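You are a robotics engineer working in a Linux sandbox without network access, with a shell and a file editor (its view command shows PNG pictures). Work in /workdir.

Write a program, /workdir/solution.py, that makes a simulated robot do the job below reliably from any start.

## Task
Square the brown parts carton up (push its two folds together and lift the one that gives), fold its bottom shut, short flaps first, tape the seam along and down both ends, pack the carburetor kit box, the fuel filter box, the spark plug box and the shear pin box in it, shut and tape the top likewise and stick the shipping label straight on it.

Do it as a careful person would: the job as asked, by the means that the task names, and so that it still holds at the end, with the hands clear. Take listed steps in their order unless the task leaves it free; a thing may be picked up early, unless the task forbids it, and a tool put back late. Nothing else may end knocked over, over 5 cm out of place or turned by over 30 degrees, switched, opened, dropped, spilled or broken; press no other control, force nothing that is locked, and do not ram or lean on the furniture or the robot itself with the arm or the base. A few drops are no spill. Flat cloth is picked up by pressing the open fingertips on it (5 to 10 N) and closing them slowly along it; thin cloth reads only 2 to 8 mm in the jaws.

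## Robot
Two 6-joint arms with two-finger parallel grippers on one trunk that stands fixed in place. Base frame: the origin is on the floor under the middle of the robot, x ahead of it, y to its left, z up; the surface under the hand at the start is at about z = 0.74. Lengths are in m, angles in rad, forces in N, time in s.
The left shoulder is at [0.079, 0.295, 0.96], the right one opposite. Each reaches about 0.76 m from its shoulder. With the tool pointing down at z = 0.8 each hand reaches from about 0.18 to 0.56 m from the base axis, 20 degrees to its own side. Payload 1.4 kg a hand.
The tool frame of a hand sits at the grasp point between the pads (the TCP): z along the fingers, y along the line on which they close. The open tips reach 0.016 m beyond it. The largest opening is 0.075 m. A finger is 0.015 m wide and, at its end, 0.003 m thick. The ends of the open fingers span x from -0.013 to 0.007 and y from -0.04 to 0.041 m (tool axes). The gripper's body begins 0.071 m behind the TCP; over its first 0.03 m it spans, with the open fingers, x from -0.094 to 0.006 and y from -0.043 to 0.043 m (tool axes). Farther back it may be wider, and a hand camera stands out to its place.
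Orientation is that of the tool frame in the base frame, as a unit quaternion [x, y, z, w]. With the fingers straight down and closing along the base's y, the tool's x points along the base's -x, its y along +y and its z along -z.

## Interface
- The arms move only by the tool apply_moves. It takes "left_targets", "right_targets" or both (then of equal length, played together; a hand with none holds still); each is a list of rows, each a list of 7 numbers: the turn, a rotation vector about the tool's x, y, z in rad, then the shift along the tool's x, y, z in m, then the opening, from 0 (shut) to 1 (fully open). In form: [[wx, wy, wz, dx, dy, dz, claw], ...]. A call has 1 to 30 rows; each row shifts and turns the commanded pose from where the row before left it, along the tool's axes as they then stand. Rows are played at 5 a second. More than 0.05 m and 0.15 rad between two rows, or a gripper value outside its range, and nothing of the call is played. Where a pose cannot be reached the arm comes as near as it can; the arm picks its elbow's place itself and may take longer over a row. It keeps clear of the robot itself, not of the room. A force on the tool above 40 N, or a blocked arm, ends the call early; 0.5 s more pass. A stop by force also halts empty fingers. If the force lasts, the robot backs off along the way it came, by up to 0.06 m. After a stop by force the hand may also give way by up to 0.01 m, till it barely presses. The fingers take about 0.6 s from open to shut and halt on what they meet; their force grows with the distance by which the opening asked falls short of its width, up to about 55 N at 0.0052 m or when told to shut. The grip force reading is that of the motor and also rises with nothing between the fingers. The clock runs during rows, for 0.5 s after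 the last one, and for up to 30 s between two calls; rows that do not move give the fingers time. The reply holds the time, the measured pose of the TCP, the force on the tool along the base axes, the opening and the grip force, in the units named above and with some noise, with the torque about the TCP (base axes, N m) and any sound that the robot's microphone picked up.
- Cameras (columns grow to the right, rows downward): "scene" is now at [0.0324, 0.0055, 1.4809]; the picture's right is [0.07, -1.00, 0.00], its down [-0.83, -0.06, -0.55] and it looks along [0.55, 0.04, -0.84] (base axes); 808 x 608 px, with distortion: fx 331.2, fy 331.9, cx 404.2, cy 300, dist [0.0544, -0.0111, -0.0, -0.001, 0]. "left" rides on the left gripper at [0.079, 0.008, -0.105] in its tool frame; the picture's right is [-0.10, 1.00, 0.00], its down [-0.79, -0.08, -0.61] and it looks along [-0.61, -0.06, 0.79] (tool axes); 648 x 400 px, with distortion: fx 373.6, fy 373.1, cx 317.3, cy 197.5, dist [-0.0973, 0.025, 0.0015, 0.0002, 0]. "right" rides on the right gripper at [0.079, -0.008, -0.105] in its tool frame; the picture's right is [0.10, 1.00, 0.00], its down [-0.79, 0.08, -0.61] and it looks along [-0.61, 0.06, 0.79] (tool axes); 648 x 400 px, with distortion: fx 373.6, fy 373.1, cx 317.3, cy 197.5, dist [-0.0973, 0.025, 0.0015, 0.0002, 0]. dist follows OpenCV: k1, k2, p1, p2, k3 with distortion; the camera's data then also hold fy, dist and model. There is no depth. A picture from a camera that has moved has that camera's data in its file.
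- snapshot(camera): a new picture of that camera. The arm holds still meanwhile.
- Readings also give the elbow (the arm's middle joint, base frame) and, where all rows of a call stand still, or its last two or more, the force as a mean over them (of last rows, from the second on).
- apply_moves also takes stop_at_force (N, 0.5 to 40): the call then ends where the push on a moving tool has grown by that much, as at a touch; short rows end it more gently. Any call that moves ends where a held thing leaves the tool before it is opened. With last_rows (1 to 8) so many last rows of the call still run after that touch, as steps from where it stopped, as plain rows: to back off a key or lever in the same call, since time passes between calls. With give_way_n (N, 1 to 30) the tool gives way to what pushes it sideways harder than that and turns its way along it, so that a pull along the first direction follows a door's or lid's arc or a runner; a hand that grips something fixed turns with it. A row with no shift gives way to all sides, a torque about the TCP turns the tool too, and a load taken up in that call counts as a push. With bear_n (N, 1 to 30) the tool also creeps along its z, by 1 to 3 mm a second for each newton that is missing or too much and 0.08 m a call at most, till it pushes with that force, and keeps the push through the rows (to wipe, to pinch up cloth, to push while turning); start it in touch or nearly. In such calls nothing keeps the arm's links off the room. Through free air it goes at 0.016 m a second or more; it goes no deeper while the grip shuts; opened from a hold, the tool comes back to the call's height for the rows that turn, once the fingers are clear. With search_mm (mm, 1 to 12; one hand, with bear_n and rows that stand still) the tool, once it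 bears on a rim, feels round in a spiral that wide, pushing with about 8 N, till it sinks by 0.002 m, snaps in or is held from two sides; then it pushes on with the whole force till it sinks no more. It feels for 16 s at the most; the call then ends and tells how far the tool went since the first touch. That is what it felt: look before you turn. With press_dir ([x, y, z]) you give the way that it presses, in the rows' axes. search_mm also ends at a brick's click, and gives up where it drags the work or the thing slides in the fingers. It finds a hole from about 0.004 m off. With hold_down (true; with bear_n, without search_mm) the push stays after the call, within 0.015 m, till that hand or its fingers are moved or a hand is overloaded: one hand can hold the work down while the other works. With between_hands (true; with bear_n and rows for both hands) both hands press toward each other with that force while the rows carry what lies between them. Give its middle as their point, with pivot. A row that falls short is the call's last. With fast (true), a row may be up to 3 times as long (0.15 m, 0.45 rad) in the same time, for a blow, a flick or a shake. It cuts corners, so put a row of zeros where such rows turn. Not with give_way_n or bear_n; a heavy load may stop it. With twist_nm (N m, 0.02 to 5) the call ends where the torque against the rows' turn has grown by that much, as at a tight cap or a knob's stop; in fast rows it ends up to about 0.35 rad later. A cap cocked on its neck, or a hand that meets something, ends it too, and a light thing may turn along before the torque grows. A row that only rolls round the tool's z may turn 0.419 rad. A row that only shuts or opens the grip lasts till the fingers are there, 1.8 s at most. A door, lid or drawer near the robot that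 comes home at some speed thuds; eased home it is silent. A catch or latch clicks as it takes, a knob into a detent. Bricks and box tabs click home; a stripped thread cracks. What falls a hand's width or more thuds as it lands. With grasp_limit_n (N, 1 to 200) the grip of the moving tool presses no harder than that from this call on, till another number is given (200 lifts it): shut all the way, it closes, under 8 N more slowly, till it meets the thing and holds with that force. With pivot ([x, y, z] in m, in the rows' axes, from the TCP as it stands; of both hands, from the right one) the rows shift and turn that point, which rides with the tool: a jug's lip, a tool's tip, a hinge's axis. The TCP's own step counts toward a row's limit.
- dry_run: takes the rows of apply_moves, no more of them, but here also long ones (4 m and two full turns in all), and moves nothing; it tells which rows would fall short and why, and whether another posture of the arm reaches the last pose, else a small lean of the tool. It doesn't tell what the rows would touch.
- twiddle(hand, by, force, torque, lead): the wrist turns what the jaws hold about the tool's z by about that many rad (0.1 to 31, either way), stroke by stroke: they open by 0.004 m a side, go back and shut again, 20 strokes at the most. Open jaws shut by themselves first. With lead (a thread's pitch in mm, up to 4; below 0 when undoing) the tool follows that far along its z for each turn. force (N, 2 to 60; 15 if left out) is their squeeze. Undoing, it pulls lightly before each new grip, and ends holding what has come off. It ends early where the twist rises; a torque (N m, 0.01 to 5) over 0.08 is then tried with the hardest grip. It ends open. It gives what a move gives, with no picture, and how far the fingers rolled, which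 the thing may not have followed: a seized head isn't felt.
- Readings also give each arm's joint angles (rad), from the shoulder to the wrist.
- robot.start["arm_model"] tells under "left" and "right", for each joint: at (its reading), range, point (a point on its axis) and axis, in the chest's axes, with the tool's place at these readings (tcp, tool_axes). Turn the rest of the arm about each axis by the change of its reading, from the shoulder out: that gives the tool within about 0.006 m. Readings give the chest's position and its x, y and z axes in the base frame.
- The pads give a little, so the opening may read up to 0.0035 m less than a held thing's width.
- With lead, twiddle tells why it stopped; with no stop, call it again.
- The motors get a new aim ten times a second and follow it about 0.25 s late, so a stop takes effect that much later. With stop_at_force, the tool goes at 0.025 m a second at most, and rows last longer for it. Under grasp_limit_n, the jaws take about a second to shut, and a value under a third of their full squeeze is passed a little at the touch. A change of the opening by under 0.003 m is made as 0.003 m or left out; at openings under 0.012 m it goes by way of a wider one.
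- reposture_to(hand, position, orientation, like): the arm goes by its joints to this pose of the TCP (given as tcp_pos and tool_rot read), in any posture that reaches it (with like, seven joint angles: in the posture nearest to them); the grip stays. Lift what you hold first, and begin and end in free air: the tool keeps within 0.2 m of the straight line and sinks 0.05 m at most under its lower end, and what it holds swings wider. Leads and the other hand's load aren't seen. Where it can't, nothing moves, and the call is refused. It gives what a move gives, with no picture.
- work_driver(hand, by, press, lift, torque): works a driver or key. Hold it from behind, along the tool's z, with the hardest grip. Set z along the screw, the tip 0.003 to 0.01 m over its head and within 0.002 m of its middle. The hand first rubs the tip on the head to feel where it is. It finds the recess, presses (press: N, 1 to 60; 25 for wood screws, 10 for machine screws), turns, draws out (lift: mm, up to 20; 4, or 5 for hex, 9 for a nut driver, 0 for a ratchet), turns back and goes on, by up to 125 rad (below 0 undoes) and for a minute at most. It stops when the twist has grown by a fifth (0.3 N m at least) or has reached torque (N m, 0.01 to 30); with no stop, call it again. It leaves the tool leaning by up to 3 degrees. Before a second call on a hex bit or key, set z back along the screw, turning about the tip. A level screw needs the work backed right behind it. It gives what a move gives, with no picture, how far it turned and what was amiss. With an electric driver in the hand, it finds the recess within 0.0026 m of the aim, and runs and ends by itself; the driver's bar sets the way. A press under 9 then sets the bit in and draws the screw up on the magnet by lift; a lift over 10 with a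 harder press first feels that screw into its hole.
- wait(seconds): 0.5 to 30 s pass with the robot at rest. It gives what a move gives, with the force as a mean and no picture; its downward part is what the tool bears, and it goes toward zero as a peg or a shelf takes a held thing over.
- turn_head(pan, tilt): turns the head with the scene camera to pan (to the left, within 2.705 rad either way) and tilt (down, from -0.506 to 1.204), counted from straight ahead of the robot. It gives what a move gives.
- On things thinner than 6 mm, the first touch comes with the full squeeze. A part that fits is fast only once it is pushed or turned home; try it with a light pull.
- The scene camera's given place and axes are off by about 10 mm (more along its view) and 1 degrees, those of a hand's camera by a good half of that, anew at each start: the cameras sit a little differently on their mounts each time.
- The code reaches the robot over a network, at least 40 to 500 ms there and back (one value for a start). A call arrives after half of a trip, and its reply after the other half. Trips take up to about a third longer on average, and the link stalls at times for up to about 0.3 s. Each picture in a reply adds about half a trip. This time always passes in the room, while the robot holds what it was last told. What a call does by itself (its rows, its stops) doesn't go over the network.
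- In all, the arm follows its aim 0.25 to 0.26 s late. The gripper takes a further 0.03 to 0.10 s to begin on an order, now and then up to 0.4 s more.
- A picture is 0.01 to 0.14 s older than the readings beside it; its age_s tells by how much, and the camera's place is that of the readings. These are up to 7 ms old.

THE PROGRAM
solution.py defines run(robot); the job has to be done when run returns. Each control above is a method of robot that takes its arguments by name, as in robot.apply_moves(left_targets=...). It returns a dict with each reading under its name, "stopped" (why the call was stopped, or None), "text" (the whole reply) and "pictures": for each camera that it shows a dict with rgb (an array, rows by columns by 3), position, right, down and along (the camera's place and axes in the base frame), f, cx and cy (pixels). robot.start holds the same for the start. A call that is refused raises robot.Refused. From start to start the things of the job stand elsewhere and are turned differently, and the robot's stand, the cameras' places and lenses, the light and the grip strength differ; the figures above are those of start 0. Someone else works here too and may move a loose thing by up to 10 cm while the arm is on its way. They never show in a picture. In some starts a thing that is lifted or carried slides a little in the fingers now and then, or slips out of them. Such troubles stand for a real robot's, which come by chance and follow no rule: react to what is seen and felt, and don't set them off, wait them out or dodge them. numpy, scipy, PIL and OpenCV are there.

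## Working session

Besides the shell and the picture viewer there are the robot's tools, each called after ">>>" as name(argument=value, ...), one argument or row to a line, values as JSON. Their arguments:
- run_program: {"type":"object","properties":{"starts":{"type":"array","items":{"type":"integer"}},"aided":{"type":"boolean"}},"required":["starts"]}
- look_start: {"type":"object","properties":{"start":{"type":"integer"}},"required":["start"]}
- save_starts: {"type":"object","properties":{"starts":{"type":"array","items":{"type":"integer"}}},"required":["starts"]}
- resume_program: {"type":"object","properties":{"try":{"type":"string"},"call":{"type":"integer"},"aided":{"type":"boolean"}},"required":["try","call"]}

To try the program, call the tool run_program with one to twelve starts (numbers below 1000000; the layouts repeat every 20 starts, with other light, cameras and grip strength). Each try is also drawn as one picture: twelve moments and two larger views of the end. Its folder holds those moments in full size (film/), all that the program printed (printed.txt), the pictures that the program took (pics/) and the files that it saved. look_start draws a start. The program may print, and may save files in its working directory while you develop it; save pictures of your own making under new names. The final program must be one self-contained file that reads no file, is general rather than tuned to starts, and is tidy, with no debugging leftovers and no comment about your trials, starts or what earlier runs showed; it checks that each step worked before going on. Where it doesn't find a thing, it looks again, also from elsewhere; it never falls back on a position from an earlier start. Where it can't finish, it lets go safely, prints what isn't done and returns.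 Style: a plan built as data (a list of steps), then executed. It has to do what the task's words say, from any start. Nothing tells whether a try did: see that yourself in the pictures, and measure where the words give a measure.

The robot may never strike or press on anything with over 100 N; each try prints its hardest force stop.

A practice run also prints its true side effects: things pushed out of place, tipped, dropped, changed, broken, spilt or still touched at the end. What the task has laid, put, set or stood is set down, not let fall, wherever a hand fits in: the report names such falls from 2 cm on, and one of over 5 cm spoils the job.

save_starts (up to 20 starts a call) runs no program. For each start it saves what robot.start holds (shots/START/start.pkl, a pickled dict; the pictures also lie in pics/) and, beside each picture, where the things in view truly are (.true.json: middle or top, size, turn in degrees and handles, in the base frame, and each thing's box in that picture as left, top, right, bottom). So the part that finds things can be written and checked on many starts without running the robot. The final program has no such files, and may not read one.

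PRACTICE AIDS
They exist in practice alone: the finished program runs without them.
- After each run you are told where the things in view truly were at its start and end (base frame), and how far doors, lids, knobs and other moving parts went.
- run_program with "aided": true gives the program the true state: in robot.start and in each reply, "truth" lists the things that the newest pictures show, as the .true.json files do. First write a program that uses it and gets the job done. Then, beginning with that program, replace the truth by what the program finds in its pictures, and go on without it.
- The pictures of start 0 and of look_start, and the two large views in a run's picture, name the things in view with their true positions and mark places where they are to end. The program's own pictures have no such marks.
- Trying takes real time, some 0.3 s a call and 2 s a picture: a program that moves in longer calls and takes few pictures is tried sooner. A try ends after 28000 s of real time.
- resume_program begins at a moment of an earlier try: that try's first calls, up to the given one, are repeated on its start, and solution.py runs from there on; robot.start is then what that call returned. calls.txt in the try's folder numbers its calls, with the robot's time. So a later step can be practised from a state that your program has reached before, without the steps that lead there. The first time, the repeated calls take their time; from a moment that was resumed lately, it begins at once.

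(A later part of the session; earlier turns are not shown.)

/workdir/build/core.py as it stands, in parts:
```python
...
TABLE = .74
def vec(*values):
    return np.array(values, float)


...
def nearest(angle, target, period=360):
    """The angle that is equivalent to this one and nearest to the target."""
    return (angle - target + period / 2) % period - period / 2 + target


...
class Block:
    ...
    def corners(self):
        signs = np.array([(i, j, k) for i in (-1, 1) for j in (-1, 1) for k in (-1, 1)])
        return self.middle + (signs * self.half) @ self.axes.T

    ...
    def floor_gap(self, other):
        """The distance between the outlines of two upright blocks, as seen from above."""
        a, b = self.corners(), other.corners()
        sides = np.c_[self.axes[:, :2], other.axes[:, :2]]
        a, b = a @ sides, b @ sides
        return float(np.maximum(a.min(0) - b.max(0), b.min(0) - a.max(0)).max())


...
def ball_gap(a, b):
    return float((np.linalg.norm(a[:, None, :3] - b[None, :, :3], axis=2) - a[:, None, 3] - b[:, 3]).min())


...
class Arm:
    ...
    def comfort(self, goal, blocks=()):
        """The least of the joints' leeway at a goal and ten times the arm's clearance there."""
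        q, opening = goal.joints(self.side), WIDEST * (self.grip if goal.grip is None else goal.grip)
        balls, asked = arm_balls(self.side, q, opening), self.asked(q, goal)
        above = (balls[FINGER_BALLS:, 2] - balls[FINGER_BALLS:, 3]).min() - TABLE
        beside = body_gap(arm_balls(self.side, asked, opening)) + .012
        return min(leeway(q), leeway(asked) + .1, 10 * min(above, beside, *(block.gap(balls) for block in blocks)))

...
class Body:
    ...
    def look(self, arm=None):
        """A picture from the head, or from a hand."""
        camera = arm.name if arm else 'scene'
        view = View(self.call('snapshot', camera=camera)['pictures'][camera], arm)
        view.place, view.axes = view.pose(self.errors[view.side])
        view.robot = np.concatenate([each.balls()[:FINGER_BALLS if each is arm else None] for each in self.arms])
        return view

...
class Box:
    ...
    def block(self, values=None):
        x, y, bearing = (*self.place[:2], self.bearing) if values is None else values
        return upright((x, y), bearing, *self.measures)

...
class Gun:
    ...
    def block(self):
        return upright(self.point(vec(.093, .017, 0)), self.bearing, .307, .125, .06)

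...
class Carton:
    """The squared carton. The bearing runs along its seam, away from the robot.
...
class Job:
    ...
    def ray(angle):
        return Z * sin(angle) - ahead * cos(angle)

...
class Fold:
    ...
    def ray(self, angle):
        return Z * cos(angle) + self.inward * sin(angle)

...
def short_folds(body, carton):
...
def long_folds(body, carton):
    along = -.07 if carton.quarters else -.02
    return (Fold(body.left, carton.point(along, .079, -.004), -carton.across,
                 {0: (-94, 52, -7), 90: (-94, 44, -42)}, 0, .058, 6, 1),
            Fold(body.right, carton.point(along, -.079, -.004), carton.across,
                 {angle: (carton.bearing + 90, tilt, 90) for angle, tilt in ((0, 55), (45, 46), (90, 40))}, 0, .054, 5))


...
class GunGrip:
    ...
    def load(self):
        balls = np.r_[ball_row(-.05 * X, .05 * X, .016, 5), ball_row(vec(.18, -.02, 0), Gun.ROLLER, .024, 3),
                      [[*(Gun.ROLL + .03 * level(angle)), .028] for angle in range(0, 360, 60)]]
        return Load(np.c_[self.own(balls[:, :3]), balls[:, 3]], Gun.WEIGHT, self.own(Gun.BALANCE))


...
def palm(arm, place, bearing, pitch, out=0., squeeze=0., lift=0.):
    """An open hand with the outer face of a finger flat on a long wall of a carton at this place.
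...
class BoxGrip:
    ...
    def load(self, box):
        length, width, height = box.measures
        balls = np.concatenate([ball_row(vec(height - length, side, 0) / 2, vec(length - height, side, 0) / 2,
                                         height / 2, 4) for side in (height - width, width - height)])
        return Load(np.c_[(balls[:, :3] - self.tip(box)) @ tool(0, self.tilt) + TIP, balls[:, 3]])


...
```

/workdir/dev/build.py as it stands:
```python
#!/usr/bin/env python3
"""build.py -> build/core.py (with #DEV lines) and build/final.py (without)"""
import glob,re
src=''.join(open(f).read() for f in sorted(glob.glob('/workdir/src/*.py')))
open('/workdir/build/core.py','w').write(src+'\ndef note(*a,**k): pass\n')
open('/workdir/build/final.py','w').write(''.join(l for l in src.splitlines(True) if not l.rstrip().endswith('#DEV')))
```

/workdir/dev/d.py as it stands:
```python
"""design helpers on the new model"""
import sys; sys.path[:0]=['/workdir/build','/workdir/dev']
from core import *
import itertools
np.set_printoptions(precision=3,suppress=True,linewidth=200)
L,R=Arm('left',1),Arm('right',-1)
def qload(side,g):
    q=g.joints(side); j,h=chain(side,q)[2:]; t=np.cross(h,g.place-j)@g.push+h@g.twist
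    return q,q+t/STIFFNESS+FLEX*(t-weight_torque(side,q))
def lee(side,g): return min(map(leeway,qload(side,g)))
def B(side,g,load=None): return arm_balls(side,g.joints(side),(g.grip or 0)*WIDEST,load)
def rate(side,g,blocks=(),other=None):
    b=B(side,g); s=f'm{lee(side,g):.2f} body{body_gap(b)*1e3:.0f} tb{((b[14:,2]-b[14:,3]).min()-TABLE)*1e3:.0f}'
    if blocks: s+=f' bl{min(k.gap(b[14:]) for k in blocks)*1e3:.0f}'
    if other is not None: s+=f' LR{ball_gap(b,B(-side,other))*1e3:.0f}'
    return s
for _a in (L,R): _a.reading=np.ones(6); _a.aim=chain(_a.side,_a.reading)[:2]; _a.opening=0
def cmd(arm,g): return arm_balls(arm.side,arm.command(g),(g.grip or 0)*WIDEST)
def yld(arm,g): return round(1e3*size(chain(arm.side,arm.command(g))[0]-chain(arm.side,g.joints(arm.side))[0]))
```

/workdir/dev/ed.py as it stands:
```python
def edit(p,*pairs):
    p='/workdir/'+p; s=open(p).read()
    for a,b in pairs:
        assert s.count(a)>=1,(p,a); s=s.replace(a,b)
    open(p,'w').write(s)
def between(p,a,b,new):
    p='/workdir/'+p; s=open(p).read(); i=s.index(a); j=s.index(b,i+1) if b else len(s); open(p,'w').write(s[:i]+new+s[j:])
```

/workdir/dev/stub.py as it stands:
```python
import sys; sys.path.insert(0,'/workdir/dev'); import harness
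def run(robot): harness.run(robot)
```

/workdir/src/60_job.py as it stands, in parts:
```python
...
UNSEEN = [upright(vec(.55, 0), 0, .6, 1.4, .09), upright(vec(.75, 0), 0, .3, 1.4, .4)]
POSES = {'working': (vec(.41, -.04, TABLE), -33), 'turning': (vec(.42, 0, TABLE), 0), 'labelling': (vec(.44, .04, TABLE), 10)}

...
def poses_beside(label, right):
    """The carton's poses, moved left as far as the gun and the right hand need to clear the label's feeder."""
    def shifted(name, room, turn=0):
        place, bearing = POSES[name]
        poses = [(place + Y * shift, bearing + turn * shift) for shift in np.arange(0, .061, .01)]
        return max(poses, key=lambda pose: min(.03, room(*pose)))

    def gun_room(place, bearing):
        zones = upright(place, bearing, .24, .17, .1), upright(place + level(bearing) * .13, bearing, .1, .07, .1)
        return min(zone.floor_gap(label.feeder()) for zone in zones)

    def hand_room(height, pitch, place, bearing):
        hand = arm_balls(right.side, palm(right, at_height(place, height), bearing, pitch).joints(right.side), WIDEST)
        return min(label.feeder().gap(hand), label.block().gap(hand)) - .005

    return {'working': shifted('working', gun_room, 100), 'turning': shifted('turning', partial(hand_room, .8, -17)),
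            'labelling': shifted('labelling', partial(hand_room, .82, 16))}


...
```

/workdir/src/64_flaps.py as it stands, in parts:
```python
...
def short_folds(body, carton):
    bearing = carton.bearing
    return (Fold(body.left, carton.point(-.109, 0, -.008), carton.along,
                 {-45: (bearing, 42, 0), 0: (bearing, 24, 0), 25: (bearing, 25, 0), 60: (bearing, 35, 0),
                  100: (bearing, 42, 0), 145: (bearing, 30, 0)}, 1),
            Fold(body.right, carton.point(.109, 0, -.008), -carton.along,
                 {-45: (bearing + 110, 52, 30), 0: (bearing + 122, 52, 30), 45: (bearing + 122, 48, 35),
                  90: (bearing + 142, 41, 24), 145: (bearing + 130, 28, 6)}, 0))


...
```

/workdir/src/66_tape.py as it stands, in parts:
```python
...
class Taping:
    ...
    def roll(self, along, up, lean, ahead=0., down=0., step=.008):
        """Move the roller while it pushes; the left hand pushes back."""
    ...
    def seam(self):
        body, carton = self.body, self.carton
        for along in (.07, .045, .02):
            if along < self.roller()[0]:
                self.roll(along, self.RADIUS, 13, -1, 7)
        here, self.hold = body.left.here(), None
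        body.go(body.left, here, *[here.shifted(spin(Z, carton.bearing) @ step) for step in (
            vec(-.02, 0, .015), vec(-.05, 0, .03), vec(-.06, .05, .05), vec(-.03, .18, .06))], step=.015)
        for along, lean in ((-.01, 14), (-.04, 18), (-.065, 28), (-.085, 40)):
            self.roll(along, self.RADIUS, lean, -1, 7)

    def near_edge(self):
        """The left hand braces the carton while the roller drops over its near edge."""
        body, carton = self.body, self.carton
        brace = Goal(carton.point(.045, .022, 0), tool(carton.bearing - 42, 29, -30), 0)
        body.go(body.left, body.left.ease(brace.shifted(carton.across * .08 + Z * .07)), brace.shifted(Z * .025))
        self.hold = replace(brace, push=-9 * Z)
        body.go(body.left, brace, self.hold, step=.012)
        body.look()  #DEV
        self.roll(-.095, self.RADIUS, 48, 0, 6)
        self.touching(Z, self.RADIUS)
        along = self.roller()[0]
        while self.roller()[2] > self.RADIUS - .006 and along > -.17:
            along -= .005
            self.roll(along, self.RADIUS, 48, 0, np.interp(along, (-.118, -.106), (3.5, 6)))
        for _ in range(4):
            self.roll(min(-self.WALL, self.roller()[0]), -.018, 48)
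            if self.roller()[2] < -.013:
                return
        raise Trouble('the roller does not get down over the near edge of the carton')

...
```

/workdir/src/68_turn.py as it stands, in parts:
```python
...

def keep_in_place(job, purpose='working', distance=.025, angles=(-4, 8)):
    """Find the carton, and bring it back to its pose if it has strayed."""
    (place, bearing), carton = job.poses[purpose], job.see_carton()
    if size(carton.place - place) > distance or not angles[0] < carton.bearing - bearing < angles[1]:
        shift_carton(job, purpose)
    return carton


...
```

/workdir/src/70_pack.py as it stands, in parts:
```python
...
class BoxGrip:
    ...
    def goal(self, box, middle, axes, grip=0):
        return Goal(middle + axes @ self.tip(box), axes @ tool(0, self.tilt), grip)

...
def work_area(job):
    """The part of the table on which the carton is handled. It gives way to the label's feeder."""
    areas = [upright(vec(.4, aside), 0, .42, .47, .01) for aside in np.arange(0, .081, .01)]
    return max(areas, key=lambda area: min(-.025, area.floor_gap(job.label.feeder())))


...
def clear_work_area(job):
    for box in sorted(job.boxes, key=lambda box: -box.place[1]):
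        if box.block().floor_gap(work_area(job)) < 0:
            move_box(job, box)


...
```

```bash
cd /workdir && cat src/70_pack.py && cat > /tmp/c1.py <<'E'
from d import *
class Bd: left=L; right=R; arms=(L,R)
for q in (0,2):
  for x,y,b in ((.41,-.04,-33),(.41,-.04,-28),(.41,-.04,-22),(.41,.02,-22),(.39,-.06,-22)):
    c=Carton(vec(x,y,TABLE),b,np.full(4,90.),q)
    out=[]
    for f in short_folds(Bd,c): out.append(min(f.arm.comfort(f.goal(a,7*f.ray(a+90))) for a in (0,25,45,90,120,140)))
    for f in long_folds(Bd,c): out.append(min(f.arm.comfort(f.goal(a,7*f.ray(a+90))) for a in (0,25,45,90)))
    f=short_folds(Bd,c); g=min(ball_gap(cmd(L,f[0].goal(a,7*f[0].ray(a+90))),cmd(R,f[1].goal(a,7*f[1].ray(a+90)))) for a in (45,90,120,140))
    print(q,x,y,b,np.round(out,2),round(g*1e3), round(min(a.comfort(palm(a,vec(x,y,.85 if q==0 else .82),b,16,o,7)) for a in (L,R) for o in (0,.045)),2))
E
dev/py /tmp/c1.py
```

```text
# ---------------------------------------------------------------------------------------------
# The boxes
# ---------------------------------------------------------------------------------------------

@dataclass
class BoxGrip:
    """A grip across a box: the fingertips' distance from its middle, the hand's tilt and its depth."""
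    along: float
    tilt: float
    depth: float = .013

    def tip(self, box):
        return vec(self.along, 0, box.measures[2] / 2 - self.depth)

    def goal(self, box, middle, axes, grip=0):
        return Goal(middle + axes @ self.tip(box), axes @ tool(0, self.tilt), grip)

    def lying(self, box, rise=0., grip=0):
        return self.goal(box, box.block().middle + Z * rise, spin(Z, box.bearing), grip)

    def load(self, box):
        length, width, height = box.measures
        balls = np.concatenate([ball_row(vec(height - length, side, 0) / 2, vec(length - height, side, 0) / 2,
                                         height / 2, 4) for side in (height - width, width - height)])
        return Load(np.c_[(balls[:, :3] - self.tip(box)) @ tool(0, self.tilt) + TIP, balls[:, 3]])


@dataclass
class Slot:
    """A box's place on the carton's floor: its middle along the seam, and its inner side across."""
    along: float
    across: float
    hold: BoxGrip
    lean: float


# The hand only fits into the middle of the carton, so it holds each box by an end, and leans.
SLOTS = [Slot(-.046, .010, BoxGrip(.038, 3), 14), Slot(-.050, -.014, BoxGrip(.030, 3), -11),
         Slot(.048, -.010, BoxGrip(-.034, 12), -14), Slot(.050, .013, BoxGrip(-.025, 16), 12)]


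ANY_GRIPS = [BoxGrip(along, tilt, .018) for along in (0, -.025, .025) for tilt in (0, 10, 20, 30, 40, 45, 50)]


def work_area(job):
    """The part of the table on which the carton is handled. It gives way to the label's feeder."""
    areas = [upright(vec(.4, aside), 0, .42, .47, .01) for aside in np.arange(0, .081, .01)]
    return max(areas, key=lambda area: min(-.025, area.floor_gap(job.label.feeder())))


def grip_ease(job, box, hold, lying):
    blocks = [block.grown(-.009) if block.half.min() > .01 else block for block in job.blocks(box)]
    return min(.25, *(job.body.left.comfort(hold.lying(lying, rise, 1), blocks) for rise in (0, .04)))


def best_grip(job, box, holds):
    """The easiest of these grips on a box as it lies: its ease, the grip and the box's bearing."""
    turns = [replace(box, bearing=nearest(box.bearing + flip, 0)) for flip in (0, 180)]
    return max(((grip_ease(job, box, hold, turned), hold, turned.bearing) for hold in holds for turned in turns),
               key=lambda each: each[0] - .001 * each[1].tilt - abs(each[1].along) - 1e-4 * abs(each[2]))


def see_box(body, box, find):
    """Where the left hand's camera sees a box, and its bearing."""
    body.wait(.5)
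    seen = replace(box)
    fit = find(seen, body.look(body.left))
    bearing = nearest(seen.bearing, box.bearing, 180)
    note('box', seen.place - box.place, float(bearing - box.bearing), fit and (round(fit.cover * 100), round(fit.seen * 100)), DEV.box_error(seen))  #DEV
    if not fit or size(seen.place - box.place) > .027 or abs(bearing - box.bearing) > 15:
        raise Trouble(f'the {box.name} is not where it was')
    return seen.place, bearing


def check_grip(arm, box):
    if abs(arm.opening - box.measures[1] + .001) > .005:
        raise Trouble(f'the {box.name} is not between the fingers')


def grip_box(job, box, hold, bearing):
    """Look at a box from close by, take it and lift it off the table."""
    body, left = job.body, job.body.left
    box.bearing = bearing
    views = [replace(hold, along=along).lying(box, .075, 1) for along in (-.015, 0, hold.along)]
    job.travel(left, max(views, key=lambda goal: min(.2, left.comfort(goal))))
    box.place, box.bearing = see_box(body, box, Box.find)
    body.go(left, left.ease(hold.lying(box, .055, 1)), hold.lying(box, .035, 1), step=.015)
    shift, lengthwise = see_box(body, box, Box.refine)[0] - box.place, level(box.bearing)
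    box.place = box.place + shift - lengthwise * (shift @ lengthwise) / 2
    trim = body.creep(left, *[hold.lying(box, rise, 1) for rise in (.032, .024, .014, .006, 0)])
    body.set_grip(left, 0, grasp_limit_n=15)
    check_grip(left, box)
    left.load, left.put_back = hold.load(box), partial(put_box, job, box, hold, replace(box))
    body.go(left, hold.lying(box, .015).shifted(trim), left.ease(hold.lying(box, .05)), step=.012)


def put_box(job, box, hold, spot):
    """Set the held box down on the table."""
    body, left = job.body, job.body.left
    job.travel(left, hold.lying(spot, .05), box)
    trim = body.creep(left, *[hold.lying(spot, rise) for rise in (.025, .012, .004, -.003)])
    body.release(left, 1)
    box.place, box.bearing = spot.place, spot.bearing
    body.go(left, hold.lying(box, .03, 1).shifted(trim), left.ease(hold.lying(box, .08, 1)), step=.015)
    job.park(left)


def free_spot(job, box, hold):
    """A spot out of the way, from which a box is easy to pack."""
    blocks, area, packing = job.blocks(box), work_area(job), SLOTS[job.boxes.index(box)].hold
    spots = [replace(box, place=vec(x, y, TABLE), bearing=bearing) for x in np.arange(.3, .54, .03)
             for y in np.arange(.27, .52, .03) for bearing in (-30, 0, 30)]

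    def merit(spot):
        room = min(.045 + spot.block().floor_gap(area), *(spot.block().floor_gap(block) for block in blocks))
        if room < .02 or job.table.inset(spot.block().corners()) < .02:
            return -1
        return min(4 * room, grip_ease(job, box, hold, spot), grip_ease(job, box, packing, spot)) - .1 * size(
            spot.place - box.place)

    best = max(spots, key=merit)
    if merit(best) < 0:
        raise Trouble(f'there is no room for the {box.name}')
    return best


def move_box(job, box):
    job.find(box)
    _, hold, bearing = best_grip(job, box, ANY_GRIPS)
    spot = free_spot(job, box, hold)
    note('move', box.name, _, hold.along, hold.tilt, spot.place, spot.bearing)  #DEV
    grip_box(job, box, hold, bearing)
    check_grip(job.body.left, box)
    put_box(job, box, hold, spot)
    job.find(box)


def clear_work_area(job):
    for box in sorted(job.boxes, key=lambda box: -box.place[1]):
        if box.block().floor_gap(work_area(job)) < 0:
            move_box(job, box)


def spread_near_flap(job):
    """Bend the near flap outward, out of the way of the hand's camera. The right hand holds the far one."""
    body, carton = job.body, keep_in_place(job)
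    left, right = body.arms
    fold = Fold(left, carton.point(-.107, 0, -.008), -carton.along, {0: (carton.bearing, 20, 0)}, 1, .048)
    pinch = Goal(carton.point(.107, 0, .035), tool(carton.bearing + 90, 35), .8)
    job.travel(left, fold.beside(-.035, .11, 0))
    job.travel(right, pinch.shifted(Z * .08))
    body.move({left: [fold.beside(-.035, .045, 0)], right: [pinch]}, step=.015)
    body.set_grip(right, 0, grasp_limit_n=200)
    right.put_back = partial(body.release, right, pinch.grip)
    if not .0012 < right.opening < .009:
        raise Trouble('the far flap is not between the fingers')
    body.go(left, fold.goal(-5, 2 * fold.inward), step=.012)
    turn_flaps(body, [fold], 60, right.here(push=-3 * Z))
    body.wait(4)
    body.look()  #DEV
    body.move({left: [fold.goal(30), fold.beside(0, .06, 0), fold.beside(0, .11, 0)], right: [right.here()]}, step=.02)
    right.put_back()
    body.go(right, pinch.shifted(Z * .08), step=.02)
    job.park()
    if job.see_carton([-35, 0, 0, 0]).flaps[0] > -25:
        raise Trouble('the near flap does not stay out of the way')


def pack(job, number):
    """Set a box down in its slot in the carton."""
    body, left, box, slot = job.body, job.body.left, job.boxes[number], SLOTS[number]
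    carton = keep_in_place(job)
    job.find(box)
    if best_grip(job, box, [slot.hold])[0] < .14:
        move_box(job, box)
    _, hold, bearing = best_grip(job, box, [slot.hold])
    grip_box(job, box, hold, bearing)
    _, width, height = box.measures
    side = math.copysign(1, slot.across)

    def held(rise, grip=0):
        free = np.clip((rise - .045) / .05, 0, 1)
        axes = spin(Z, carton.bearing) @ spin(X, slot.lean * (1 - free))
        edge = carton.point(slot.along * (1 - .2 * free), slot.across * (1 - free) - side * width / 2 * free, 0)
        middle = at_height(edge, TABLE + 2 * Carton.BOARD + rise) + axes @ vec(0, side * width, height) / 2
        return left.ease(hold.goal(box, middle, axes, grip), .1)

    job.travel(left, held(.24), box)
    check_grip(left, box)
    body.go(left, *[held(rise) for rise in (.19, .16, .13, .1)], step=.02)
    trim = body.creep(left, *[held(rise) for rise in (.075, .055, .04, .025, .01, -.002)])
    body.look(left)  #DEV
    note('down', left.point() - held(0).place, DEV.box_in_hand(left, box))  #DEV
    loose = (width + .008) / WIDEST
    body.release(left, loose)
    box.packed = True
    body.go(left, held(.02, loose).shifted(trim), *[held(rise, loose) for rise in (.045, .07, .1, .13)], step=.015)
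    body.look(left)  #DEV
    body.go(left, *[held(rise, loose) for rise in (.16, .19, .23)])
    job.park(left)
    job.see_carton()
    note('packed', DEV.packed(job))  #DEV


0 0.41 -0.04 -33 [0.59 0.13 0.56 0.67] 63 0.59
0 0.41 -0.04 -28 [ 0.57 -0.02  0.57  0.75] 63 0.62
0 0.41 -0.04 -22 [ 0.53 -0.32  0.59  0.75] 63 0.68
0 0.41 0.02 -22 [ 0.58 -0.23  0.42  0.87] 63 0.78
0 0.39 -0.06 -22 [ 0.51 -0.22  0.69  0.71] 63 0.57
2 0.41 -0.04 -33 [0.23 0.4  0.65 0.35] 63 0.55
2 0.41 -0.04 -28 [0.16 0.27 0.66 0.41] 63 0.58
2 0.41 -0.04 -22 [0.1  0.09 0.67 0.5 ] 63 0.64
2 0.41 0.02 -22 [0.11 0.01 0.62 0.54] 63 0.72
2 0.39 -0.06 -22 [0.01 0.18 0.7  0.43] 62 0.51
```

```bash
cd /workdir && dev/py <<'E'
from ed import *
edit('src/64_flaps.py',("""                 {-45: (bearing + 110, 52, 30), 0: (bearing + 122, 52, 30), 45: (bearing + 122, 48, 35),
                  90: (bearing + 142, 41, 24), 145: (bearing + 130, 28, 6)}, 0))""",
"""                 {-45: (77, 52, 30), 0: (89, 52, 30), 45: (89, 48, 35), 90: (109, 41, 24), 145: (97, 28, 6)}, 0))"""))
edit('src/60_job.py',("(vec(.41, -.04, TABLE), -33)","(vec(.41, -.04, TABLE), -29)"),("gun_room, 100)","gun_room, 40)"))
edit('src/68_turn.py',("angles=(-4, 8)","angles=(-4, 6)"))
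edit('src/66_tape.py',("((-.01, 14), (-.04, 18), (-.065, 28), (-.085, 40))","((-.01, 14), (-.04, 19), (-.065, 32), (-.085, 48))"),
("        body.look()  #DEV\n        self.roll(-.095","        self.roll(-.095"))
E
python3 dev/build.py; sed -i 's/(.41,-.04,-33),(.41,-.04,-28),(.41,-.04,-22),(.41,.02,-22),(.39,-.06,-22)/(.41,-.04,-33),(.41,-.04,-29),(.41,-.04,-23),(.41,.02,-21),(.39,-.055,-23),(.43,-.025,-23)/' /tmp/c1.py; dev/py /tmp/c1.py; cat src/62_square.py | sed -n 170,240p
```

```text
0 0.41 -0.04 -33 [0.59 0.13 0.56 0.67] 63 0.59
0 0.41 -0.04 -29 [0.57 0.13 0.57 0.74] 59 0.61
0 0.41 -0.04 -23 [0.54 0.12 0.59 0.76] 52 0.67
0 0.41 0.02 -21 [0.58 0.09 0.42 0.85] 51 0.79
0 0.39 -0.055 -23 [0.52 0.2  0.68 0.73] 52 0.57
0 0.43 -0.025 -23 [ 0.55 -0.07  0.49  0.78] 52 0.77
2 0.41 -0.04 -33 [0.23 0.4  0.65 0.35] 63 0.55
2 0.41 -0.04 -29 [0.18 0.4  0.66 0.4 ] 59 0.58
2 0.41 -0.04 -23 [0.11 0.39 0.66 0.49] 52 0.63
2 0.41 0.02 -21 [0.1  0.41 0.62 0.55] 51 0.73
2 0.39 -0.055 -23 [0.02 0.46 0.69 0.41] 52 0.5
2 0.43 -0.025 -23 [0.24 0.29 0.65 0.56] 52 0.73
    body.release(right, hold.grip)
    body.go(right, right.here().shifted(-right.turn()[:, 2] * .055), step=.015)


def unfolding(share):
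    """The held wall's corner and axes, and the axes of the wall beside it, part way through."""
    def part(first, last):
        return first + (last - first) * share

    beside = spin(Z, part(5, 50)) @ spin(Y, part(8, 34)) @ spin(X, -part(12, 16))
    corner = vec(part(.33, .45), part(-.06, -.01), part(.96, 1.09) + .4 * share * (1 - share))
    return corner, beside @ spin(X, 176 * share), beside


def unfold(job):
    """Lift the carton by the flap and roll it against the left hand, so that its folds close in."""
    body = job.body
    left, right = body.arms

    def hands(share, lead):
        corner, wall, beside = unfolding(share)
        post = Goal(corner + beside @ vec(.035, .105, .005 - lead), tool(-62 - 6 * share, 46 + 20 * share, -45), 0)
        return post, flap_hold(corner, wall, 36, grip=0)

    post, hold = hands(0, -.05)
    body.go(right, right.here().shifted(Z * .08), hold)
    body.travel(left, post.shifted(vec(0, .08, .03)), job.blocks())
    body.go(left, post)
    for shares in ((0, .1, .2, .3), (.4, .5, .6), (.7, .8, .9, 1)):
        posts, holds = zip(*[hands(share, .015 * share) for share in shares])
        body.move({left: posts, right: holds}, step=.02)
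        body.look()  #DEV
    post, hold = hands(1, .04)
    body.go(left, post, step=.01)
    body.wait(4)
    body.look()  #DEV
    corner, _, beside = unfolding(1)
    body.go(left, *[replace(post, place=corner + beside @ spin(X, angle) @ vec(.035, .105, .005)) for angle in (20, 40)],
            Goal(vec(.38, .2, 1.15), tool(-50, 70, -45)), step=.02)
    job.park(left)
    body.look()  #DEV


def stand_up(job):
    """Stand the squared carton bottom up, bend the held flap straight again and let go."""
    body = job.body
    right = body.right
    carton = Carton(*job.poses['working'], np.zeros(4))
    wall = np.c_[-Z, carton.along, -carton.across]
    corner = carton.point(Carton.LENGTH / 2, -Carton.WIDTH / 2, -Carton.BOARD)
    start, lying, _ = unfolding(1)
    body.go(right, *[flap_hold(start + (corner + Z * .035 - start) * share, blend(lying, wall, share), 36)
                     for share in (.25, .5, .75, 1)])
    body.look()  #DEV
    body.go(right, flap_hold(corner - Z * .005, wall, 35), step=.01)
    right.put_back = None
    corner = corner - Z * .005 + right.point() - flap_hold(corner - Z * .005, wall, 35).place
    body.go(right, *[flap_hold(corner, wall, angle, push=-5 * Z) for angle in (35, 25, 15, 5)], step=.01)
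    body.look()  #DEV
    here = right.here()
    body.go(right, here)
    body.set_grip(right, .8)
    body.go(right, here.shifted(Z * .03), here.shifted(vec(-.01, -.03, .06)), step=.015)
    job.carton = carton
    job.park()
    job.see_carton()
```

```bash
cd /workdir && ls shots | tr '\n' ' '; ls shots/0; cat > /tmp/bx.py <<'E'
from d import *
import json,glob
for s in range(20):
    T={}
    for f in glob.glob(f'/workdir/shots/{s}/pics/*scene*.true.json')+glob.glob(f'/workdir/shots/{s}/*scene*.true.json'):
        j=json.load(open(f)); j=j if isinstance(j,list) else j.get('things',j)
        for t in j: T[t['name']]=t
    print(s,*[f"{n[:4]}({t['centre'][0]*100:.0f},{t['centre'][1]*100:.0f},{nearest(t['yaw'],0,180):.0f})" for n,t in T.items() if n.endswith(('box','gun','label')) ])
E
dev/py /tmp/bx.py
```

```text
0 1 10 11 12 13 14 15 16 17 18 19 2 3 4 5 6 7 8 9 pics
start.pkl
0 carb(30,26,61) fuel(41,21,-9) spar(57,14,87) shea(36,40,-35) ship(62,-26,-75) red (38,-37,-5)
1 carb(60,36,18) fuel(44,41,-26) spar(59,21,43) shea(37,30,2) ship(65,-30,-90) red (49,-44,2)
2 carb(32,30,0) fuel(54,26,-8) spar(30,14,66) shea(54,15,-52) ship(67,-32,85) red (43,-41,-2)
3 carb(38,31,57) fuel(52,23,12) spar(22,24,56) shea(27,45,1) ship(51,-21,75)
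4 carb(49,30,-63) fuel(50,44,-79) spar(37,31,21) shea(42,46,71) red (42,-35,1)
5 carb(53,32,51) fuel(48,20,-67) spar(34,18,-32) shea(32,38,5) ship(60,-36,-90) red (44,-49,2)
6 carb(63,15,6) fuel(51,8,29) spar(34,7,46) shea(52,23,45) ship(22,-47,33)
7 carb(54,15,12) fuel(66,-4,4) spar(38,13,21) shea(52,29,14) ship(71,-41,-69)
8 carb(52,38,-5) fuel(53,28,-42) spar(31,29,-8) shea(33,40,-26) ship(60,-30,-90)
9 carb(45,25,-48) fuel(44,15,7) spar(26,16,13) shea(30,34,51) ship(61,-36,87)
10 carb(48,2,22) fuel(42,35,62) spar(30,14,-81) shea(27,26,-81) ship(56,-39,-80) red (33,-42,-6)
11 carb(49,28,83) fuel(45,16,87) spar(36,34,51) shea(38,14,-58) ship(60,-31,80) red (38,-37,2)
12 carb(42,25,79) fuel(40,36,0) spar(22,35,18) shea(28,18,44) ship(39,-35,89)
13 carb(38,37,3) fuel(34,26,-61) spar(29,46,-22) shea(55,32,-17) ship(55,-26,-90)
14 carb(42,28,-2) fuel(39,19,-37) spar(24,26,-20) shea(24,39,13) ship(52,-28,-79)
15 carb(44,47,-20) fuel(62,15,27) spar(52,32,-32) shea(37,28,50) ship(60,-24,89)
16 carb(41,40,-75) fuel(40,28,27) spar(37,17,2) shea(24,40,-27) ship(50,-30,-90)
17 carb(51,44,-66) fuel(42,28,-22) spar(26,45,37) shea(26,25,65) ship(50,-24,84)
18 carb(45,34,-79) fuel(60,31,14) spar(32,30,-12) shea(34,40,-5) ship(70,-18,70) red (44,-35,-23)
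19 carb(54,30,31) fuel(57,12,-58) spar(40,25,15) shea(31,38,57) ship(59,-34,-80) red (36,-44,2)
```

```bash
cd /workdir && dev/py <<'E'
from ed import *
edit('src/70_pack.py',("""def clear_work_area(job):
    for box in sorted(job.boxes, key=lambda box: -box.place[1]):
        if box.block().floor_gap(work_area(job)) < 0:
""","""def clear_work_area(job):
    \"\"\"Move the boxes to the left of the work area, where the carton neither meets nor hides them.\"\"\"
    edge = work_area(job).corners()[:, 1].max()
    for box in sorted(job.boxes, key=lambda box: -box.place[1]):
        if box.block().corners()[:, 1].min() < edge:
"""))
E
python3 dev/build.py; cp dev/stub.py solution.py; cat src/72_label.py; sed -n 1,170p src/62_square.py
```

```text
# ---------------------------------------------------------------------------------------------
# The label
# ---------------------------------------------------------------------------------------------

LABEL_ASIDE = .031      # the label goes on the left half of the top, as the leaflet shows


@dataclass
class LabelGrip:
    """A pinch on the label's end: the hand's bearing against the label, and the fingertips' place."""
    skew: float
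    depth: float = .016
    aside: float = 0.
    droop: float = 14.

    def goal(self, place, bearing, pitch, gap=0.):
        """The label's pinched end, pitched down, has its centre line at this place."""
        axes = spin(Z, bearing) @ spin(Y, pitch)
        return Goal(place + axes[:, 1] * self.aside, axes @ tool(self.skew, 90, -90), gap / WIDEST)

    def shape(self, tip, turn):
        """The strips of the label, as it hangs from the fingers."""
        axes = turn @ tool(self.skew, 90, -90).T
        free, side = Label.LENGTH - self.depth, axes[:, 1] * Label.WIDTH / 2
        steps = [-self.depth * X, *(spin(Y, share * self.droop) @ X * free / 3 for share in (.6, 1, 1.15))]
        line = tip - axes[:, 1] * self.aside + np.r_[[steps[0], NOTHING], np.cumsum(steps[1:], 0)] @ axes.T
        return [np.array([a - side, a + side, b + side, b - side]) for a, b in zip(line, line[1:])]


def under_label(label, skew, tilt, along, up, gap):
    """The hand with its lower fingertip so far in from the label's free edge, and so far above it."""
    return Goal(label.place + level(label.bearing) * (along - Label.LENGTH / 2) + Z * up,
                tool(label.bearing + skew, tilt, -90), gap / WIDEST, at=vec(0, gap / 2, TIP[2]))


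def take_label(job):
    """Pinch the label's overhanging end by its faces and peel it off the feeder."""
    body, label, right = job.body, job.label, job.body.right
    job.find(label)
    blocks = [block.grown(-.008) for block in job.blocks(label)[:-1]]

    def merit(grip):
        ease = min(right.comfort(under_label(label, *grip, along, up, .034), blocks)
                   for along, up in ((.016, -.013), (-.02, -.013), (-.02, .06)))
        return min(ease, .2) - .003 * abs(grip[0]) - .002 * abs(grip[1] - 50)

    skew, tilt = max(((skew, tilt) for skew in (0, -10, -20, 10, 20) for tilt in (32, 40, 50, 60, 70)), key=merit)
    job.travel(right, under_label(label, skew, tilt, -.04, .03, .034).shifted(level(label.bearing - 90) * .02))
    body.wait(.5)
    seen = replace(label)
    fit = seen.refine(body.look(right))
    note('label', skew, tilt, seen.place - label.place, seen.bearing - label.bearing, round(fit.quality * 100))  #DEV
    if fit.quality < .5 or size(seen.place - label.place) > .02:
        raise Trouble('the label is not where it was')
    label.place = seen.place
    below = .004 + .011 * cos(tilt) / sin(tilt)
    trim = body.creep(right, *[under_label(label, skew, tilt, along, up, .034) for along, up in (
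        (-.025, -.005), (-.012, -below), (0, -below), (.008, -below), (.016, -below))])
    body.look(right)  #DEV
    body.go(right, *[under_label(label, skew, tilt, .018, up, gap).shifted(trim) for up, gap in (
        (-.6 * below, .026), (-.003, .018), (0, .01), (.002, 0), (.002, 0), (.002, 0))], grasp_limit_n=200)
    body.look(right)  #DEV
    body.go(right, *[under_label(label, skew, tilt, along, up, 0) for along, up in (
        (.012, .018), (0, .035), (-.02, .06), (-.03, .1))], step=.008)
    body.go(right, right.ease(under_label(label, skew, 65, -.02, .15, 0)))
    job.label_grip, right.put_back = LabelGrip(skew), partial(return_label, job, skew, tilt)


def return_label(job, skew, tilt):
    body, right = job.body, job.body.right
    over, down, away = (under_label(job.label, skew, tilt, *spot) for spot in ((0, .1, 0), (.016, .003, 0), (-.04, 0, .02)))
    job.travel(right, over)
    body.go(right, down, step=.008)
    body.release(right, away.grip)
    body.go(right, away, step=.008)


def see_label_grip(job):
    """How the label truly sits in the fingers."""
    right, view = job.body.right, job.body.look()
    fit = Fit(view, Label.evidence(view), lambda values: LabelGrip(*values).shape(right.point(), right.turn()),
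              [np.add(astuple(job.label_grip), (turn, 0, 0, 0)) for turn in (-12, 0, 12)],
              (4, .004, .004, 4), hidden(view))
    note('held', fit.values[[0, 3]], fit.values[1:3], round(fit.quality * 100), round(fit.seen * 100), DEV.label(job))  #DEV
    if fit.quality < .6:
        raise Trouble('the label is not in the fingers')
    job.label_grip = LabelGrip(*fit.values)


def lay_label(job):
    """Lay the label's free end on the carton, pin it there, and draw the fingers from the other end."""
    body, carton = job.body, job.carton
    left, right = body.arms

    def held(up, pitch, gap=0., back=0.):
        free = Label.LENGTH - job.label_grip.depth
        along = Label.LENGTH / 2 - math.sqrt(free ** 2 - min(up, .045) ** 2) - back
        return job.label_grip.goal(carton.point(along, LABEL_ASIDE, up - .003), carton.bearing, pitch, gap)

    job.travel(right, held(.12, 15))
    for _ in range(2):
        body.go(right, held(.065, 8))
        body.wait(.5)
        see_label_grip(job)
    trim = body.creep(right, *[held(up, pitch) for up, pitch in ((.058, 12), (.05, 18), (.035, 24))])
    right.put_back = None
    body.go(right, *[held(up, 24).shifted(at_height(trim, 0)) for up in (.025, .015, .007)], step=.006)
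    body.look()  #DEV
    pin = Goal(carton.point(.035, LABEL_ASIDE, -.003), tool(carton.bearing - 80, 38), .35)
    job.travel(left, pin.shifted(Z * .05))
    body.go(left, pin.shifted(Z * .01), replace(pin, push=-6 * Z), step=.01)
    body.go(right, *[held(up, 24, .01, back) for up, back in (
        (.011, 0), (.011, 0), (.011, 0), (.012, .01), (.015, .025), (.02, .04))], step=.006)
    body.look(right)  #DEV
    body.go(right, held(.06, 30, .01, .04).shifted(-carton.across * .06))
    body.go(left, pin, pin.shifted(Z * .04))
    job.park(right)
    note('laid', DEV.label(job))  #DEV


def press_label(job):
    """Press the label on, strip by strip, and check that it lies straight on the top."""
    body, carton, left = job.body, job.carton, job.body.left
    spots = [Goal(carton.point(along, LABEL_ASIDE, -.003), tool(carton.bearing - 10, 30), grip)
             for grip, way in ((.75, 1), (.25, -1)) for along in np.linspace(.046, -.046, 6) * way]
    job.travel(left, spots[0].shifted(Z * .04))
    for spot in spots:
        body.go(left, spot.shifted(Z * .012), spot, *[replace(spot, push=-7 * Z)] * 3, spot, spot.shifted(Z * .015),
                step=.015)
    body.go(left, spots[-1].shifted(Z * .05))
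    job.park()
    job.see_carton()
    stuck = Label(carton.point(0, LABEL_ASIDE, 0), carton.bearing, carton.point(0, 0, -.003)[2])
    fit = stuck.refine(job.view)
    along, across, _ = np.abs((stuck.place - carton.place) @ spin(Z, carton.bearing))
    note('stuck', float(along), float(across), float(stuck.bearing - carton.bearing), round(fit.quality * 100), DEV.label(job))  #DEV
    if fit.quality < .7 or along > .045 or across > .043 or abs(stuck.bearing - carton.bearing) > 8:
        raise Trouble('the label does not lie straight on the top')


# ---------------------------------------------------------------------------------------------
# Squaring the carton
# ---------------------------------------------------------------------------------------------

NAIL = vec(0, WIDEST / 2, .016)      # the inner face of one open fingertip
PINNING = 16


def pin_and_nail(flat):
    return (Goal(flat.point(.015, -.03, .012), tool(flat.bearing - 88, 33, -85), 0),
            Goal(flat.point(-.155, -.075, 0), tool(flat.bearing + 15, 28, -76), 1, at=NAIL))


def raising_ease(job, flat):
    """How easy it is to raise and take the flap of the flat carton, if it lies like this."""
    (left, right), (pin, nail), blocks = job.body.arms, pin_and_nail(flat), job.blocks(job.flat)
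    hold = flap_hold(flat.point(-.053, .03, .009), spin(Z, flat.bearing), 44, grip=.85)
    return min(10 * job.table.inset(nail.place), left.comfort(replace(pin, push=-PINNING * Z), blocks),
               *(right.comfort(goal, blocks) for goal in (nail, replace(nail, push=-5 * Z), nail.shifted(Z * .05),
                                                          hold, hold.shifted(-hold.turn[:, 2] * .055))))


def drag_flat(job, spot):
    """Press a fingertip of each hand on the flat carton and slide it to a spot."""
    body, flat, blocks = job.body, job.flat, job.blocks(job.flat)
    count = 2 + int(flat.way_to(spot) / .03)
    poses = [flat.toward(spot, share) for share in np.linspace(0, 1, count)]

    def track(arm, ahead, aside, bearing, tilt, roll):
        points = np.array([pose.point(ahead, arm.side * aside, .011) for pose in poses])
        pull = 2.8 * unit(points[-1] - points[0] + 1e-6)
        return [Goal(point, tool(-arm.side * bearing, tilt, -arm.side * roll), 0, pull - 8 * Z) for point in points]

    def easiest(arm, ahead):
        """A fingertip only grips while it leans by no more than 30 degrees."""
        tracks = [track(arm, ahead, aside, *turn) for aside in (.085, .12, .06) for turn in (
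            (0, 10, 0), (20, 20, 0), (20, 30, 0), (50, 30, 0), (50, 30, 85), (80, 30, 85))]
        return max(((min(arm.comfort(goal, blocks) for goal in (goals[0], goals[-1])), goals) for goals in tracks),
                   key=lambda pair: min(.3, pair[0]))

    both = max(([easiest(arm, ahead) for arm in body.arms] for ahead in (0, .04, -.04, .09, -.085)),
               key=lambda pairs: min(.3, pairs[0][0], pairs[1][0]))
    tracks = {arm: goals for arm, (_, goals) in zip(body.arms, both)}
    note('drag', spot.place, float(spot.bearing), both[0][0], both[1][0])  #DEV
    for arm, goals in tracks.items():
        job.travel(arm, goals[0].shifted(Z * .04, push=NOTHING))
    job.confirm(flat)
    body.move({arm: [replace(goals[0], push=push) for push in (NOTHING, -8 * Z)] for arm, goals in tracks.items()}, step=.01)
    lag = dict.fromkeys(tracks, NOTHING)
    for k in [*range(1, count), -1]:
        body.move({arm: [goals[k].shifted(lag[arm])] for arm, goals in tracks.items()}, step=.01)
        misses = {arm: goals[k].place - arm.point() for arm, goals in tracks.items()}
        if any(size(miss) > .03 or miss[2] > .011 for miss in misses.values()):
            break
        lag = {arm: (lag[arm] + .6 * at_height(miss, 0)).clip(-.02, .02) for arm, miss in misses.items()}
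    body.move({arm: [arm.here(), arm.here().shifted(Z * .05)] for arm in tracks}, step=.015)
    flat.place, flat.bearing = spot.place, spot.bearing
    job.park()


def place_flat(job):
    """Slide the flat carton to where both hands can work on it."""
    flat, blocks = job.flat, job.blocks(job.flat)

    def room(spot):
        return min(spot.block().floor_gap(block) for block in blocks if block.half[2])

    def merit(spot):
        if room(spot) < .005:
            return room(spot) - 1
        squeeze = min(room(flat), room(spot), .015) - min(room(flat.toward(spot, share)) for share in (.25, .5, .75))
        return min(raising_ease(job, spot), 10 * room(spot) + .1, .35) - .6 * flat.way_to(spot) - 30 * max(0, squeeze)

    for _ in range(4):
        job.find(flat)
        note('ease', raising_ease(job, flat))  #DEV
        if raising_ease(job, flat) > .13:
            return
        drag_flat(job, max((FlatCarton(vec(x, y, TABLE), bearing) for x in np.arange(.38, .49, .015)
                            for y in np.arange(-.14, .09, .02) for bearing in range(-18, 19, 6)), key=merit))
    raise Trouble('the flat carton cannot be brought within reach')


def meet_edge(body, flat, nail):
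    """Bring the fingertip against the flap, or under it if it is partly raised; returns where its crease is.

    The fingertip would stick on the table, so it skims just above.
    """
    right, ahead, floor = body.right, level(flat.bearing), body.right.point(NAIL)[2] - TABLE
    body.creep(right, *[replace(nail, place=flat.point(back, -.075, floor + .004))
                        for back in (-.155, -.15, -.143, -.136, -.129, -.122)])
    body.go(right, replace(nail, place=at_height(right.point(NAIL), TABLE + floor + .002), push=5 * ahead - Z), step=.006)
    miss = right.point(NAIL) - flat.point(-.128, -.075, floor)
    note('edge', floor, miss @ ahead, miss[2])  #DEV
    if miss @ ahead < -.018:
        raise Trouble('the fingertip does not reach the edge of the flap')
    if miss @ ahead > .016 or miss[2] > .009:
        return flat.point(-.053, -.075, floor + .004)
    return right.point(NAIL) + ahead * Carton.FLAP


def raise_flap(job):
    """The left hand pins the flat carton, and a right fingertip bends its upper bottom flap up."""
    body, flat = job.body, job.flat
    left, right = body.arms
    place_flat(job)
    ahead, (pin, nail) = level(flat.bearing), pin_and_nail(flat)
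    job.travel(left, pin.shifted(Z * .04))
    job.travel(right, nail.shifted(Z * .04))
    job.confirm(flat)
    body.move({left: [pin, replace(pin, push=-PINNING * Z)], right: [nail, replace(nail, push=-5 * Z)]}, step=.01)
    pin = replace(pin, place=left.point())
    body.go(left, replace(pin, push=-PINNING * Z - 2 * ahead))
    crease, force, last = meet_edge(body, flat, nail), 7, None

    def ray(angle):
        return Z * sin(angle) - ahead * cos(angle)

    for _ in range(14):
        reached = atan((right.point(NAIL) - crease)[2], (crease - right.point(NAIL)) @ ahead)
        note('flap', reached, size(right.point(NAIL) - crease), force)  #DEV
        if last is not None and last < 25 and reached > last + 35 and size(right.point(NAIL) - crease) > .065:
            raise Trouble('the fingertip has slipped off the flap')
        if reached > 70:
            break
        if last is not None and reached - last < 5:
            force = min(force + 1, 14)
        last, target = reached, min(reached + 12, 74)
        push = force * ray((reached + target) / 2 + 90) - 4 * ray((reached + target) / 2)
        try:
            body.move({left: [replace(pin, push=at_height(-.6 * push, -PINNING))],
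                       right: [replace(nail, place=crease + Carton.FLAP * ray(target), push=push)]}, step=.01)
        except Trouble:
            if reached < 50:
                raise
            break
    body.move({left: [replace(pin, push=-10 * Z), pin.shifted(Z * .02)],
               right: [replace(nail, place=flat.point(back, -.075, up)) for back, up in ((-.11, .06), (-.15, .05))]},
              step=.015)
    body.go(left, pin.shifted(vec(0, .15, .13)))
    body.go(right, replace(nail, place=flat.point(-.16, -.10, .13)))
    job.park()
    body.look()


def flap_hold(corner, wall, angle, **more):
    """The right hand on the raised flap, given the left end of its crease and its wall's axes."""
    inward = wall @ vec(cos(angle), 0, -sin(angle))
    return Goal(corner - wall[:, 1] * .095 - inward * .043, frame(inward, -wall[:, 1]), **more)


def pinch_flap(job):
    body, flat = job.body, job.flat
    right = body.right
    hold = flap_hold(flat.point(-.053, .03, .009), spin(Z, flat.bearing), 44, grip=.85)
    job.travel(right, hold.shifted(-hold.turn[:, 2] * .055))
    body.look(right)  #DEV
    body.go(right, hold, step=.01)
    body.set_grip(right, 0, grasp_limit_n=200)
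    body.look(right)  #DEV
    if not .0012 < right.opening < .009:
        raise Trouble('the flap is not between the fingers')
    right.put_back = partial(lay_flat, body, hold)


def lay_flat(body, hold):
    right = body.right
    if right.opening > .001:
        body.go(right, hold.shifted(Z * .08, grip=0), replace(hold, grip=0), step=.015)
    body.release(right, hold.grip)
```

>>> run_program(
  starts=[7,16],
  aided=true,
)

```text
start 7: the program ran to its end; ended at 272 s after 159 calls; force stops 0; side effects: none; picture: runs/090_start7/film.png
truly, at the start (base frame, m): brown parts carton middle [0.458, -0.125, 0.742], turned -104.0 degrees; carburetor kit box middle [0.542, 0.147, 0.757], turned -168.0 degrees; brown parts carton inside top [0.413, -0.114, 0.818], turned -104.0 degrees; fuel filter box middle [0.665, -0.044, 0.761], turned -176.0 degrees; spark plug box middle [0.385, 0.133, 0.753], turned -159.0 degrees; shear pin box middle [0.52, 0.288, 0.755], turned 14.0 degrees; shipping label middle [0.706, -0.412, 0.815], turned -69.0 degrees; brown parts carton back bottom flap middle [0.334, -0.248, 0.751], turned to 0.0 degrees (shut 90.0, open 0.0); brown parts carton front bottom flap middle [0.37, -0.103, 0.742], turned to 0.0 degrees (shut 90.0, open 0.0); brown parts carton left bottom flap middle [0.381, -0.075, 0.748], turned to 0.0 degrees (shut 90.0, open 0.0); brown parts carton back wall middle [0.422, -0.27, 0.751], turned to 178.0 degrees (shut 90.0, open 0.0); brown parts carton left wall middle [0.466, -0.096, 0.748], turned to 2.0 degrees (shut 90.0, open 0.0); brown parts carton back top flap middle [0.511, -0.293, 0.751], turned to 0.0 degrees (shut 90.0, open 0.0); brown parts carton front top flap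 middle [0.547, -0.147, 0.742], turned to 0.0 degrees (shut 90.0, open 0.0); brown parts carton left top flap middle [0.551, -0.117, 0.748], turned to 0.0 degrees (shut 90.0, open 0.0)
truly, at the end (base frame, m): fuel filter box middle [0.665, -0.044, 0.761], turned -176.0 degrees; shipping label middle [0.706, -0.412, 0.815], turned -69.0 degrees; brown parts carton right wall middle [0.415, -0.3, 0.744], turned to 2.0 degrees (shut 90.0, open 0.0); brown parts carton back wall middle [0.422, -0.27, 0.751], turned to 178.0 degrees (shut 90.0, open 0.0); red tape gun middle [0.541, -0.572, 0.769], turned 1.0 degrees; brown parts carton right top flap middle [0.5, -0.321, 0.744], turned to -0.0 degrees (shut 90.0, open 0.0); brown parts carton back top flap middle [0.511, -0.293, 0.751], turned to 0.0 degrees (shut 90.0, open 0.0)
truly, parts that move: brown parts carton back bottom flap turns from 90 (shut) to 0 (open) degrees: 0 at the start, 0 to 0 on the way, 0 at the end; brown parts carton front bottom flap turns from 90 (shut) to 0 (open) degrees: 0 at the start, 0 to 0 on the way, 0 at the end; brown parts carton left bottom flap turns from 90 (shut) to 0 (open) degrees: 0 at the start, 0 to 0 on the way, 0 at the end; brown parts carton back wall turns from 90 (shut) to 0 (open) degrees: 178 at the start, 178 to 178 on the way, 178 at the end; brown parts carton left wall turns from 90 (shut) to 0 (open) degrees: 2 at the start, 2 to 2 on the way, 2 at the end; brown parts carton back top flap turns from 90 (shut) to 0 (open) degrees: 0 at the start, 0 to 0 on the way, 0 at the end; brown parts carton front top flap turns from 90 (shut) to 0 (open) degrees: 0 at the start, 0 to 0 on the way, 0 at the end; brown parts carton left top flap turns from 90 (shut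) to 0 (open) degrees: 0 at the start, 0 to 0 on the way, 0 at the end

start 16: the program ran to its end; ended at 1458 s after 805 calls; force stops 0; side effects: none; picture: runs/090_start16/film.png
truly, at the start (base frame, m): brown parts carton middle [0.33, 0.015, 0.742], turned -90.0 degrees; carburetor kit box middle [0.411, 0.402, 0.757], turned -75.0 degrees; brown parts carton inside top [0.283, 0.015, 0.818], turned -90.0 degrees; fuel filter box middle [0.4, 0.277, 0.761], turned -153.0 degrees; spark plug box middle [0.368, 0.169, 0.753], turned 2.0 degrees; shear pin box middle [0.245, 0.395, 0.755], turned 153.0 degrees; shipping label middle [0.5, -0.305, 0.815], turned -90.0 degrees; brown parts carton back bottom flap middle [0.239, -0.135, 0.751], turned to 0.0 degrees (shut 90.0, open 0.0); brown parts carton front bottom flap middle [0.239, 0.015, 0.742], turned to 0.0 degrees (shut 90.0, open 0.0); brown parts carton back wall middle [0.33, -0.135, 0.751], turned to 178.0 degrees (shut 90.0, open 0.0); brown parts carton left bottom flap middle [0.243, 0.045, 0.748], turned to 0.0 degrees (shut 90.0, open 0.0); brown parts carton left wall middle [0.33, 0.045, 0.748], turned to 2.0 degrees (shut 90.0, open 0.0); brown parts carton back top flap middle [0.421, -0.135, 0.751], turned to 0.0 degrees (shut 90.0, open 0.0); brown parts carton front top flap middle [0.421, 0.015, 0.742], turned to 0.0 degrees (shut 90.0, open 0.0); brown parts carton left top flap middle [0.417, 0.045, 0.748], turned to 0.0 degrees (shut 90.0, open 0.0); label feeder middle [0.526, -0.305, 0.777], turned -90.0 degrees
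truly, at the end (base frame, m): brown parts carton middle [0.426, 0.099, 0.795], turned -39.0 degrees; carburetor kit box middle [0.367, 0.09, 0.764], turned -37.0 degrees; fuel filter box middle [0.321, 0.043, 0.768], turned 144.0 degrees; spark plug box middle [0.4, -0.024, 0.76], turned -40.0 degrees; shear pin box middle [0.44, 0.031, 0.762], turned 140.0 degrees; shipping label middle [0.5, -0.305, 0.815], turned -90.0 degrees; red tape gun middle [0.345, -0.41, 0.769], turned -88.0 degrees; label feeder middle [0.526, -0.305, 0.777], turned -90.0 degrees
truly, parts that move: brown parts carton back bottom flap turns from 90 (shut) to 0 (open) degrees: 0 at the start, -65.5 to 90.3 on the way, 90 at the end; brown parts carton front bottom flap turns from 90 (shut) to 0 (open) degrees: 0 at the start, 0 to 90.3 on the way, 90 at the end; brown parts carton back wall turns from 90 (shut) to 0 (open) degrees: 178 at the start, 45 to 178 on the way, 92.1 at the end; brown parts carton left bottom flap turns from 90 (shut) to 0 (open) degrees: 0 at the start, 0 to 147.7 on the way, 89.7 at the end; brown parts carton left wall turns from 90 (shut) to 0 (open) degrees: 2 at the start, 2 to 135 on the way, 87.9 at the end; brown parts carton back top flap turns from 90 (shut) to 0 (open) degrees: 0 at the start, -4.2 to 4.8 on the way, 1.4 at the end; brown parts carton front top flap turns from 90 (shut) to 0 (open) degrees: 0 at the start, 0 to 7.9 on the way, 1.4 at the end; brown parts carton left top flap turns from 90 (shut) to 0 (open) degrees: 0 at the start, -77 to 108.5 on the way, 63.8 at the end
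```

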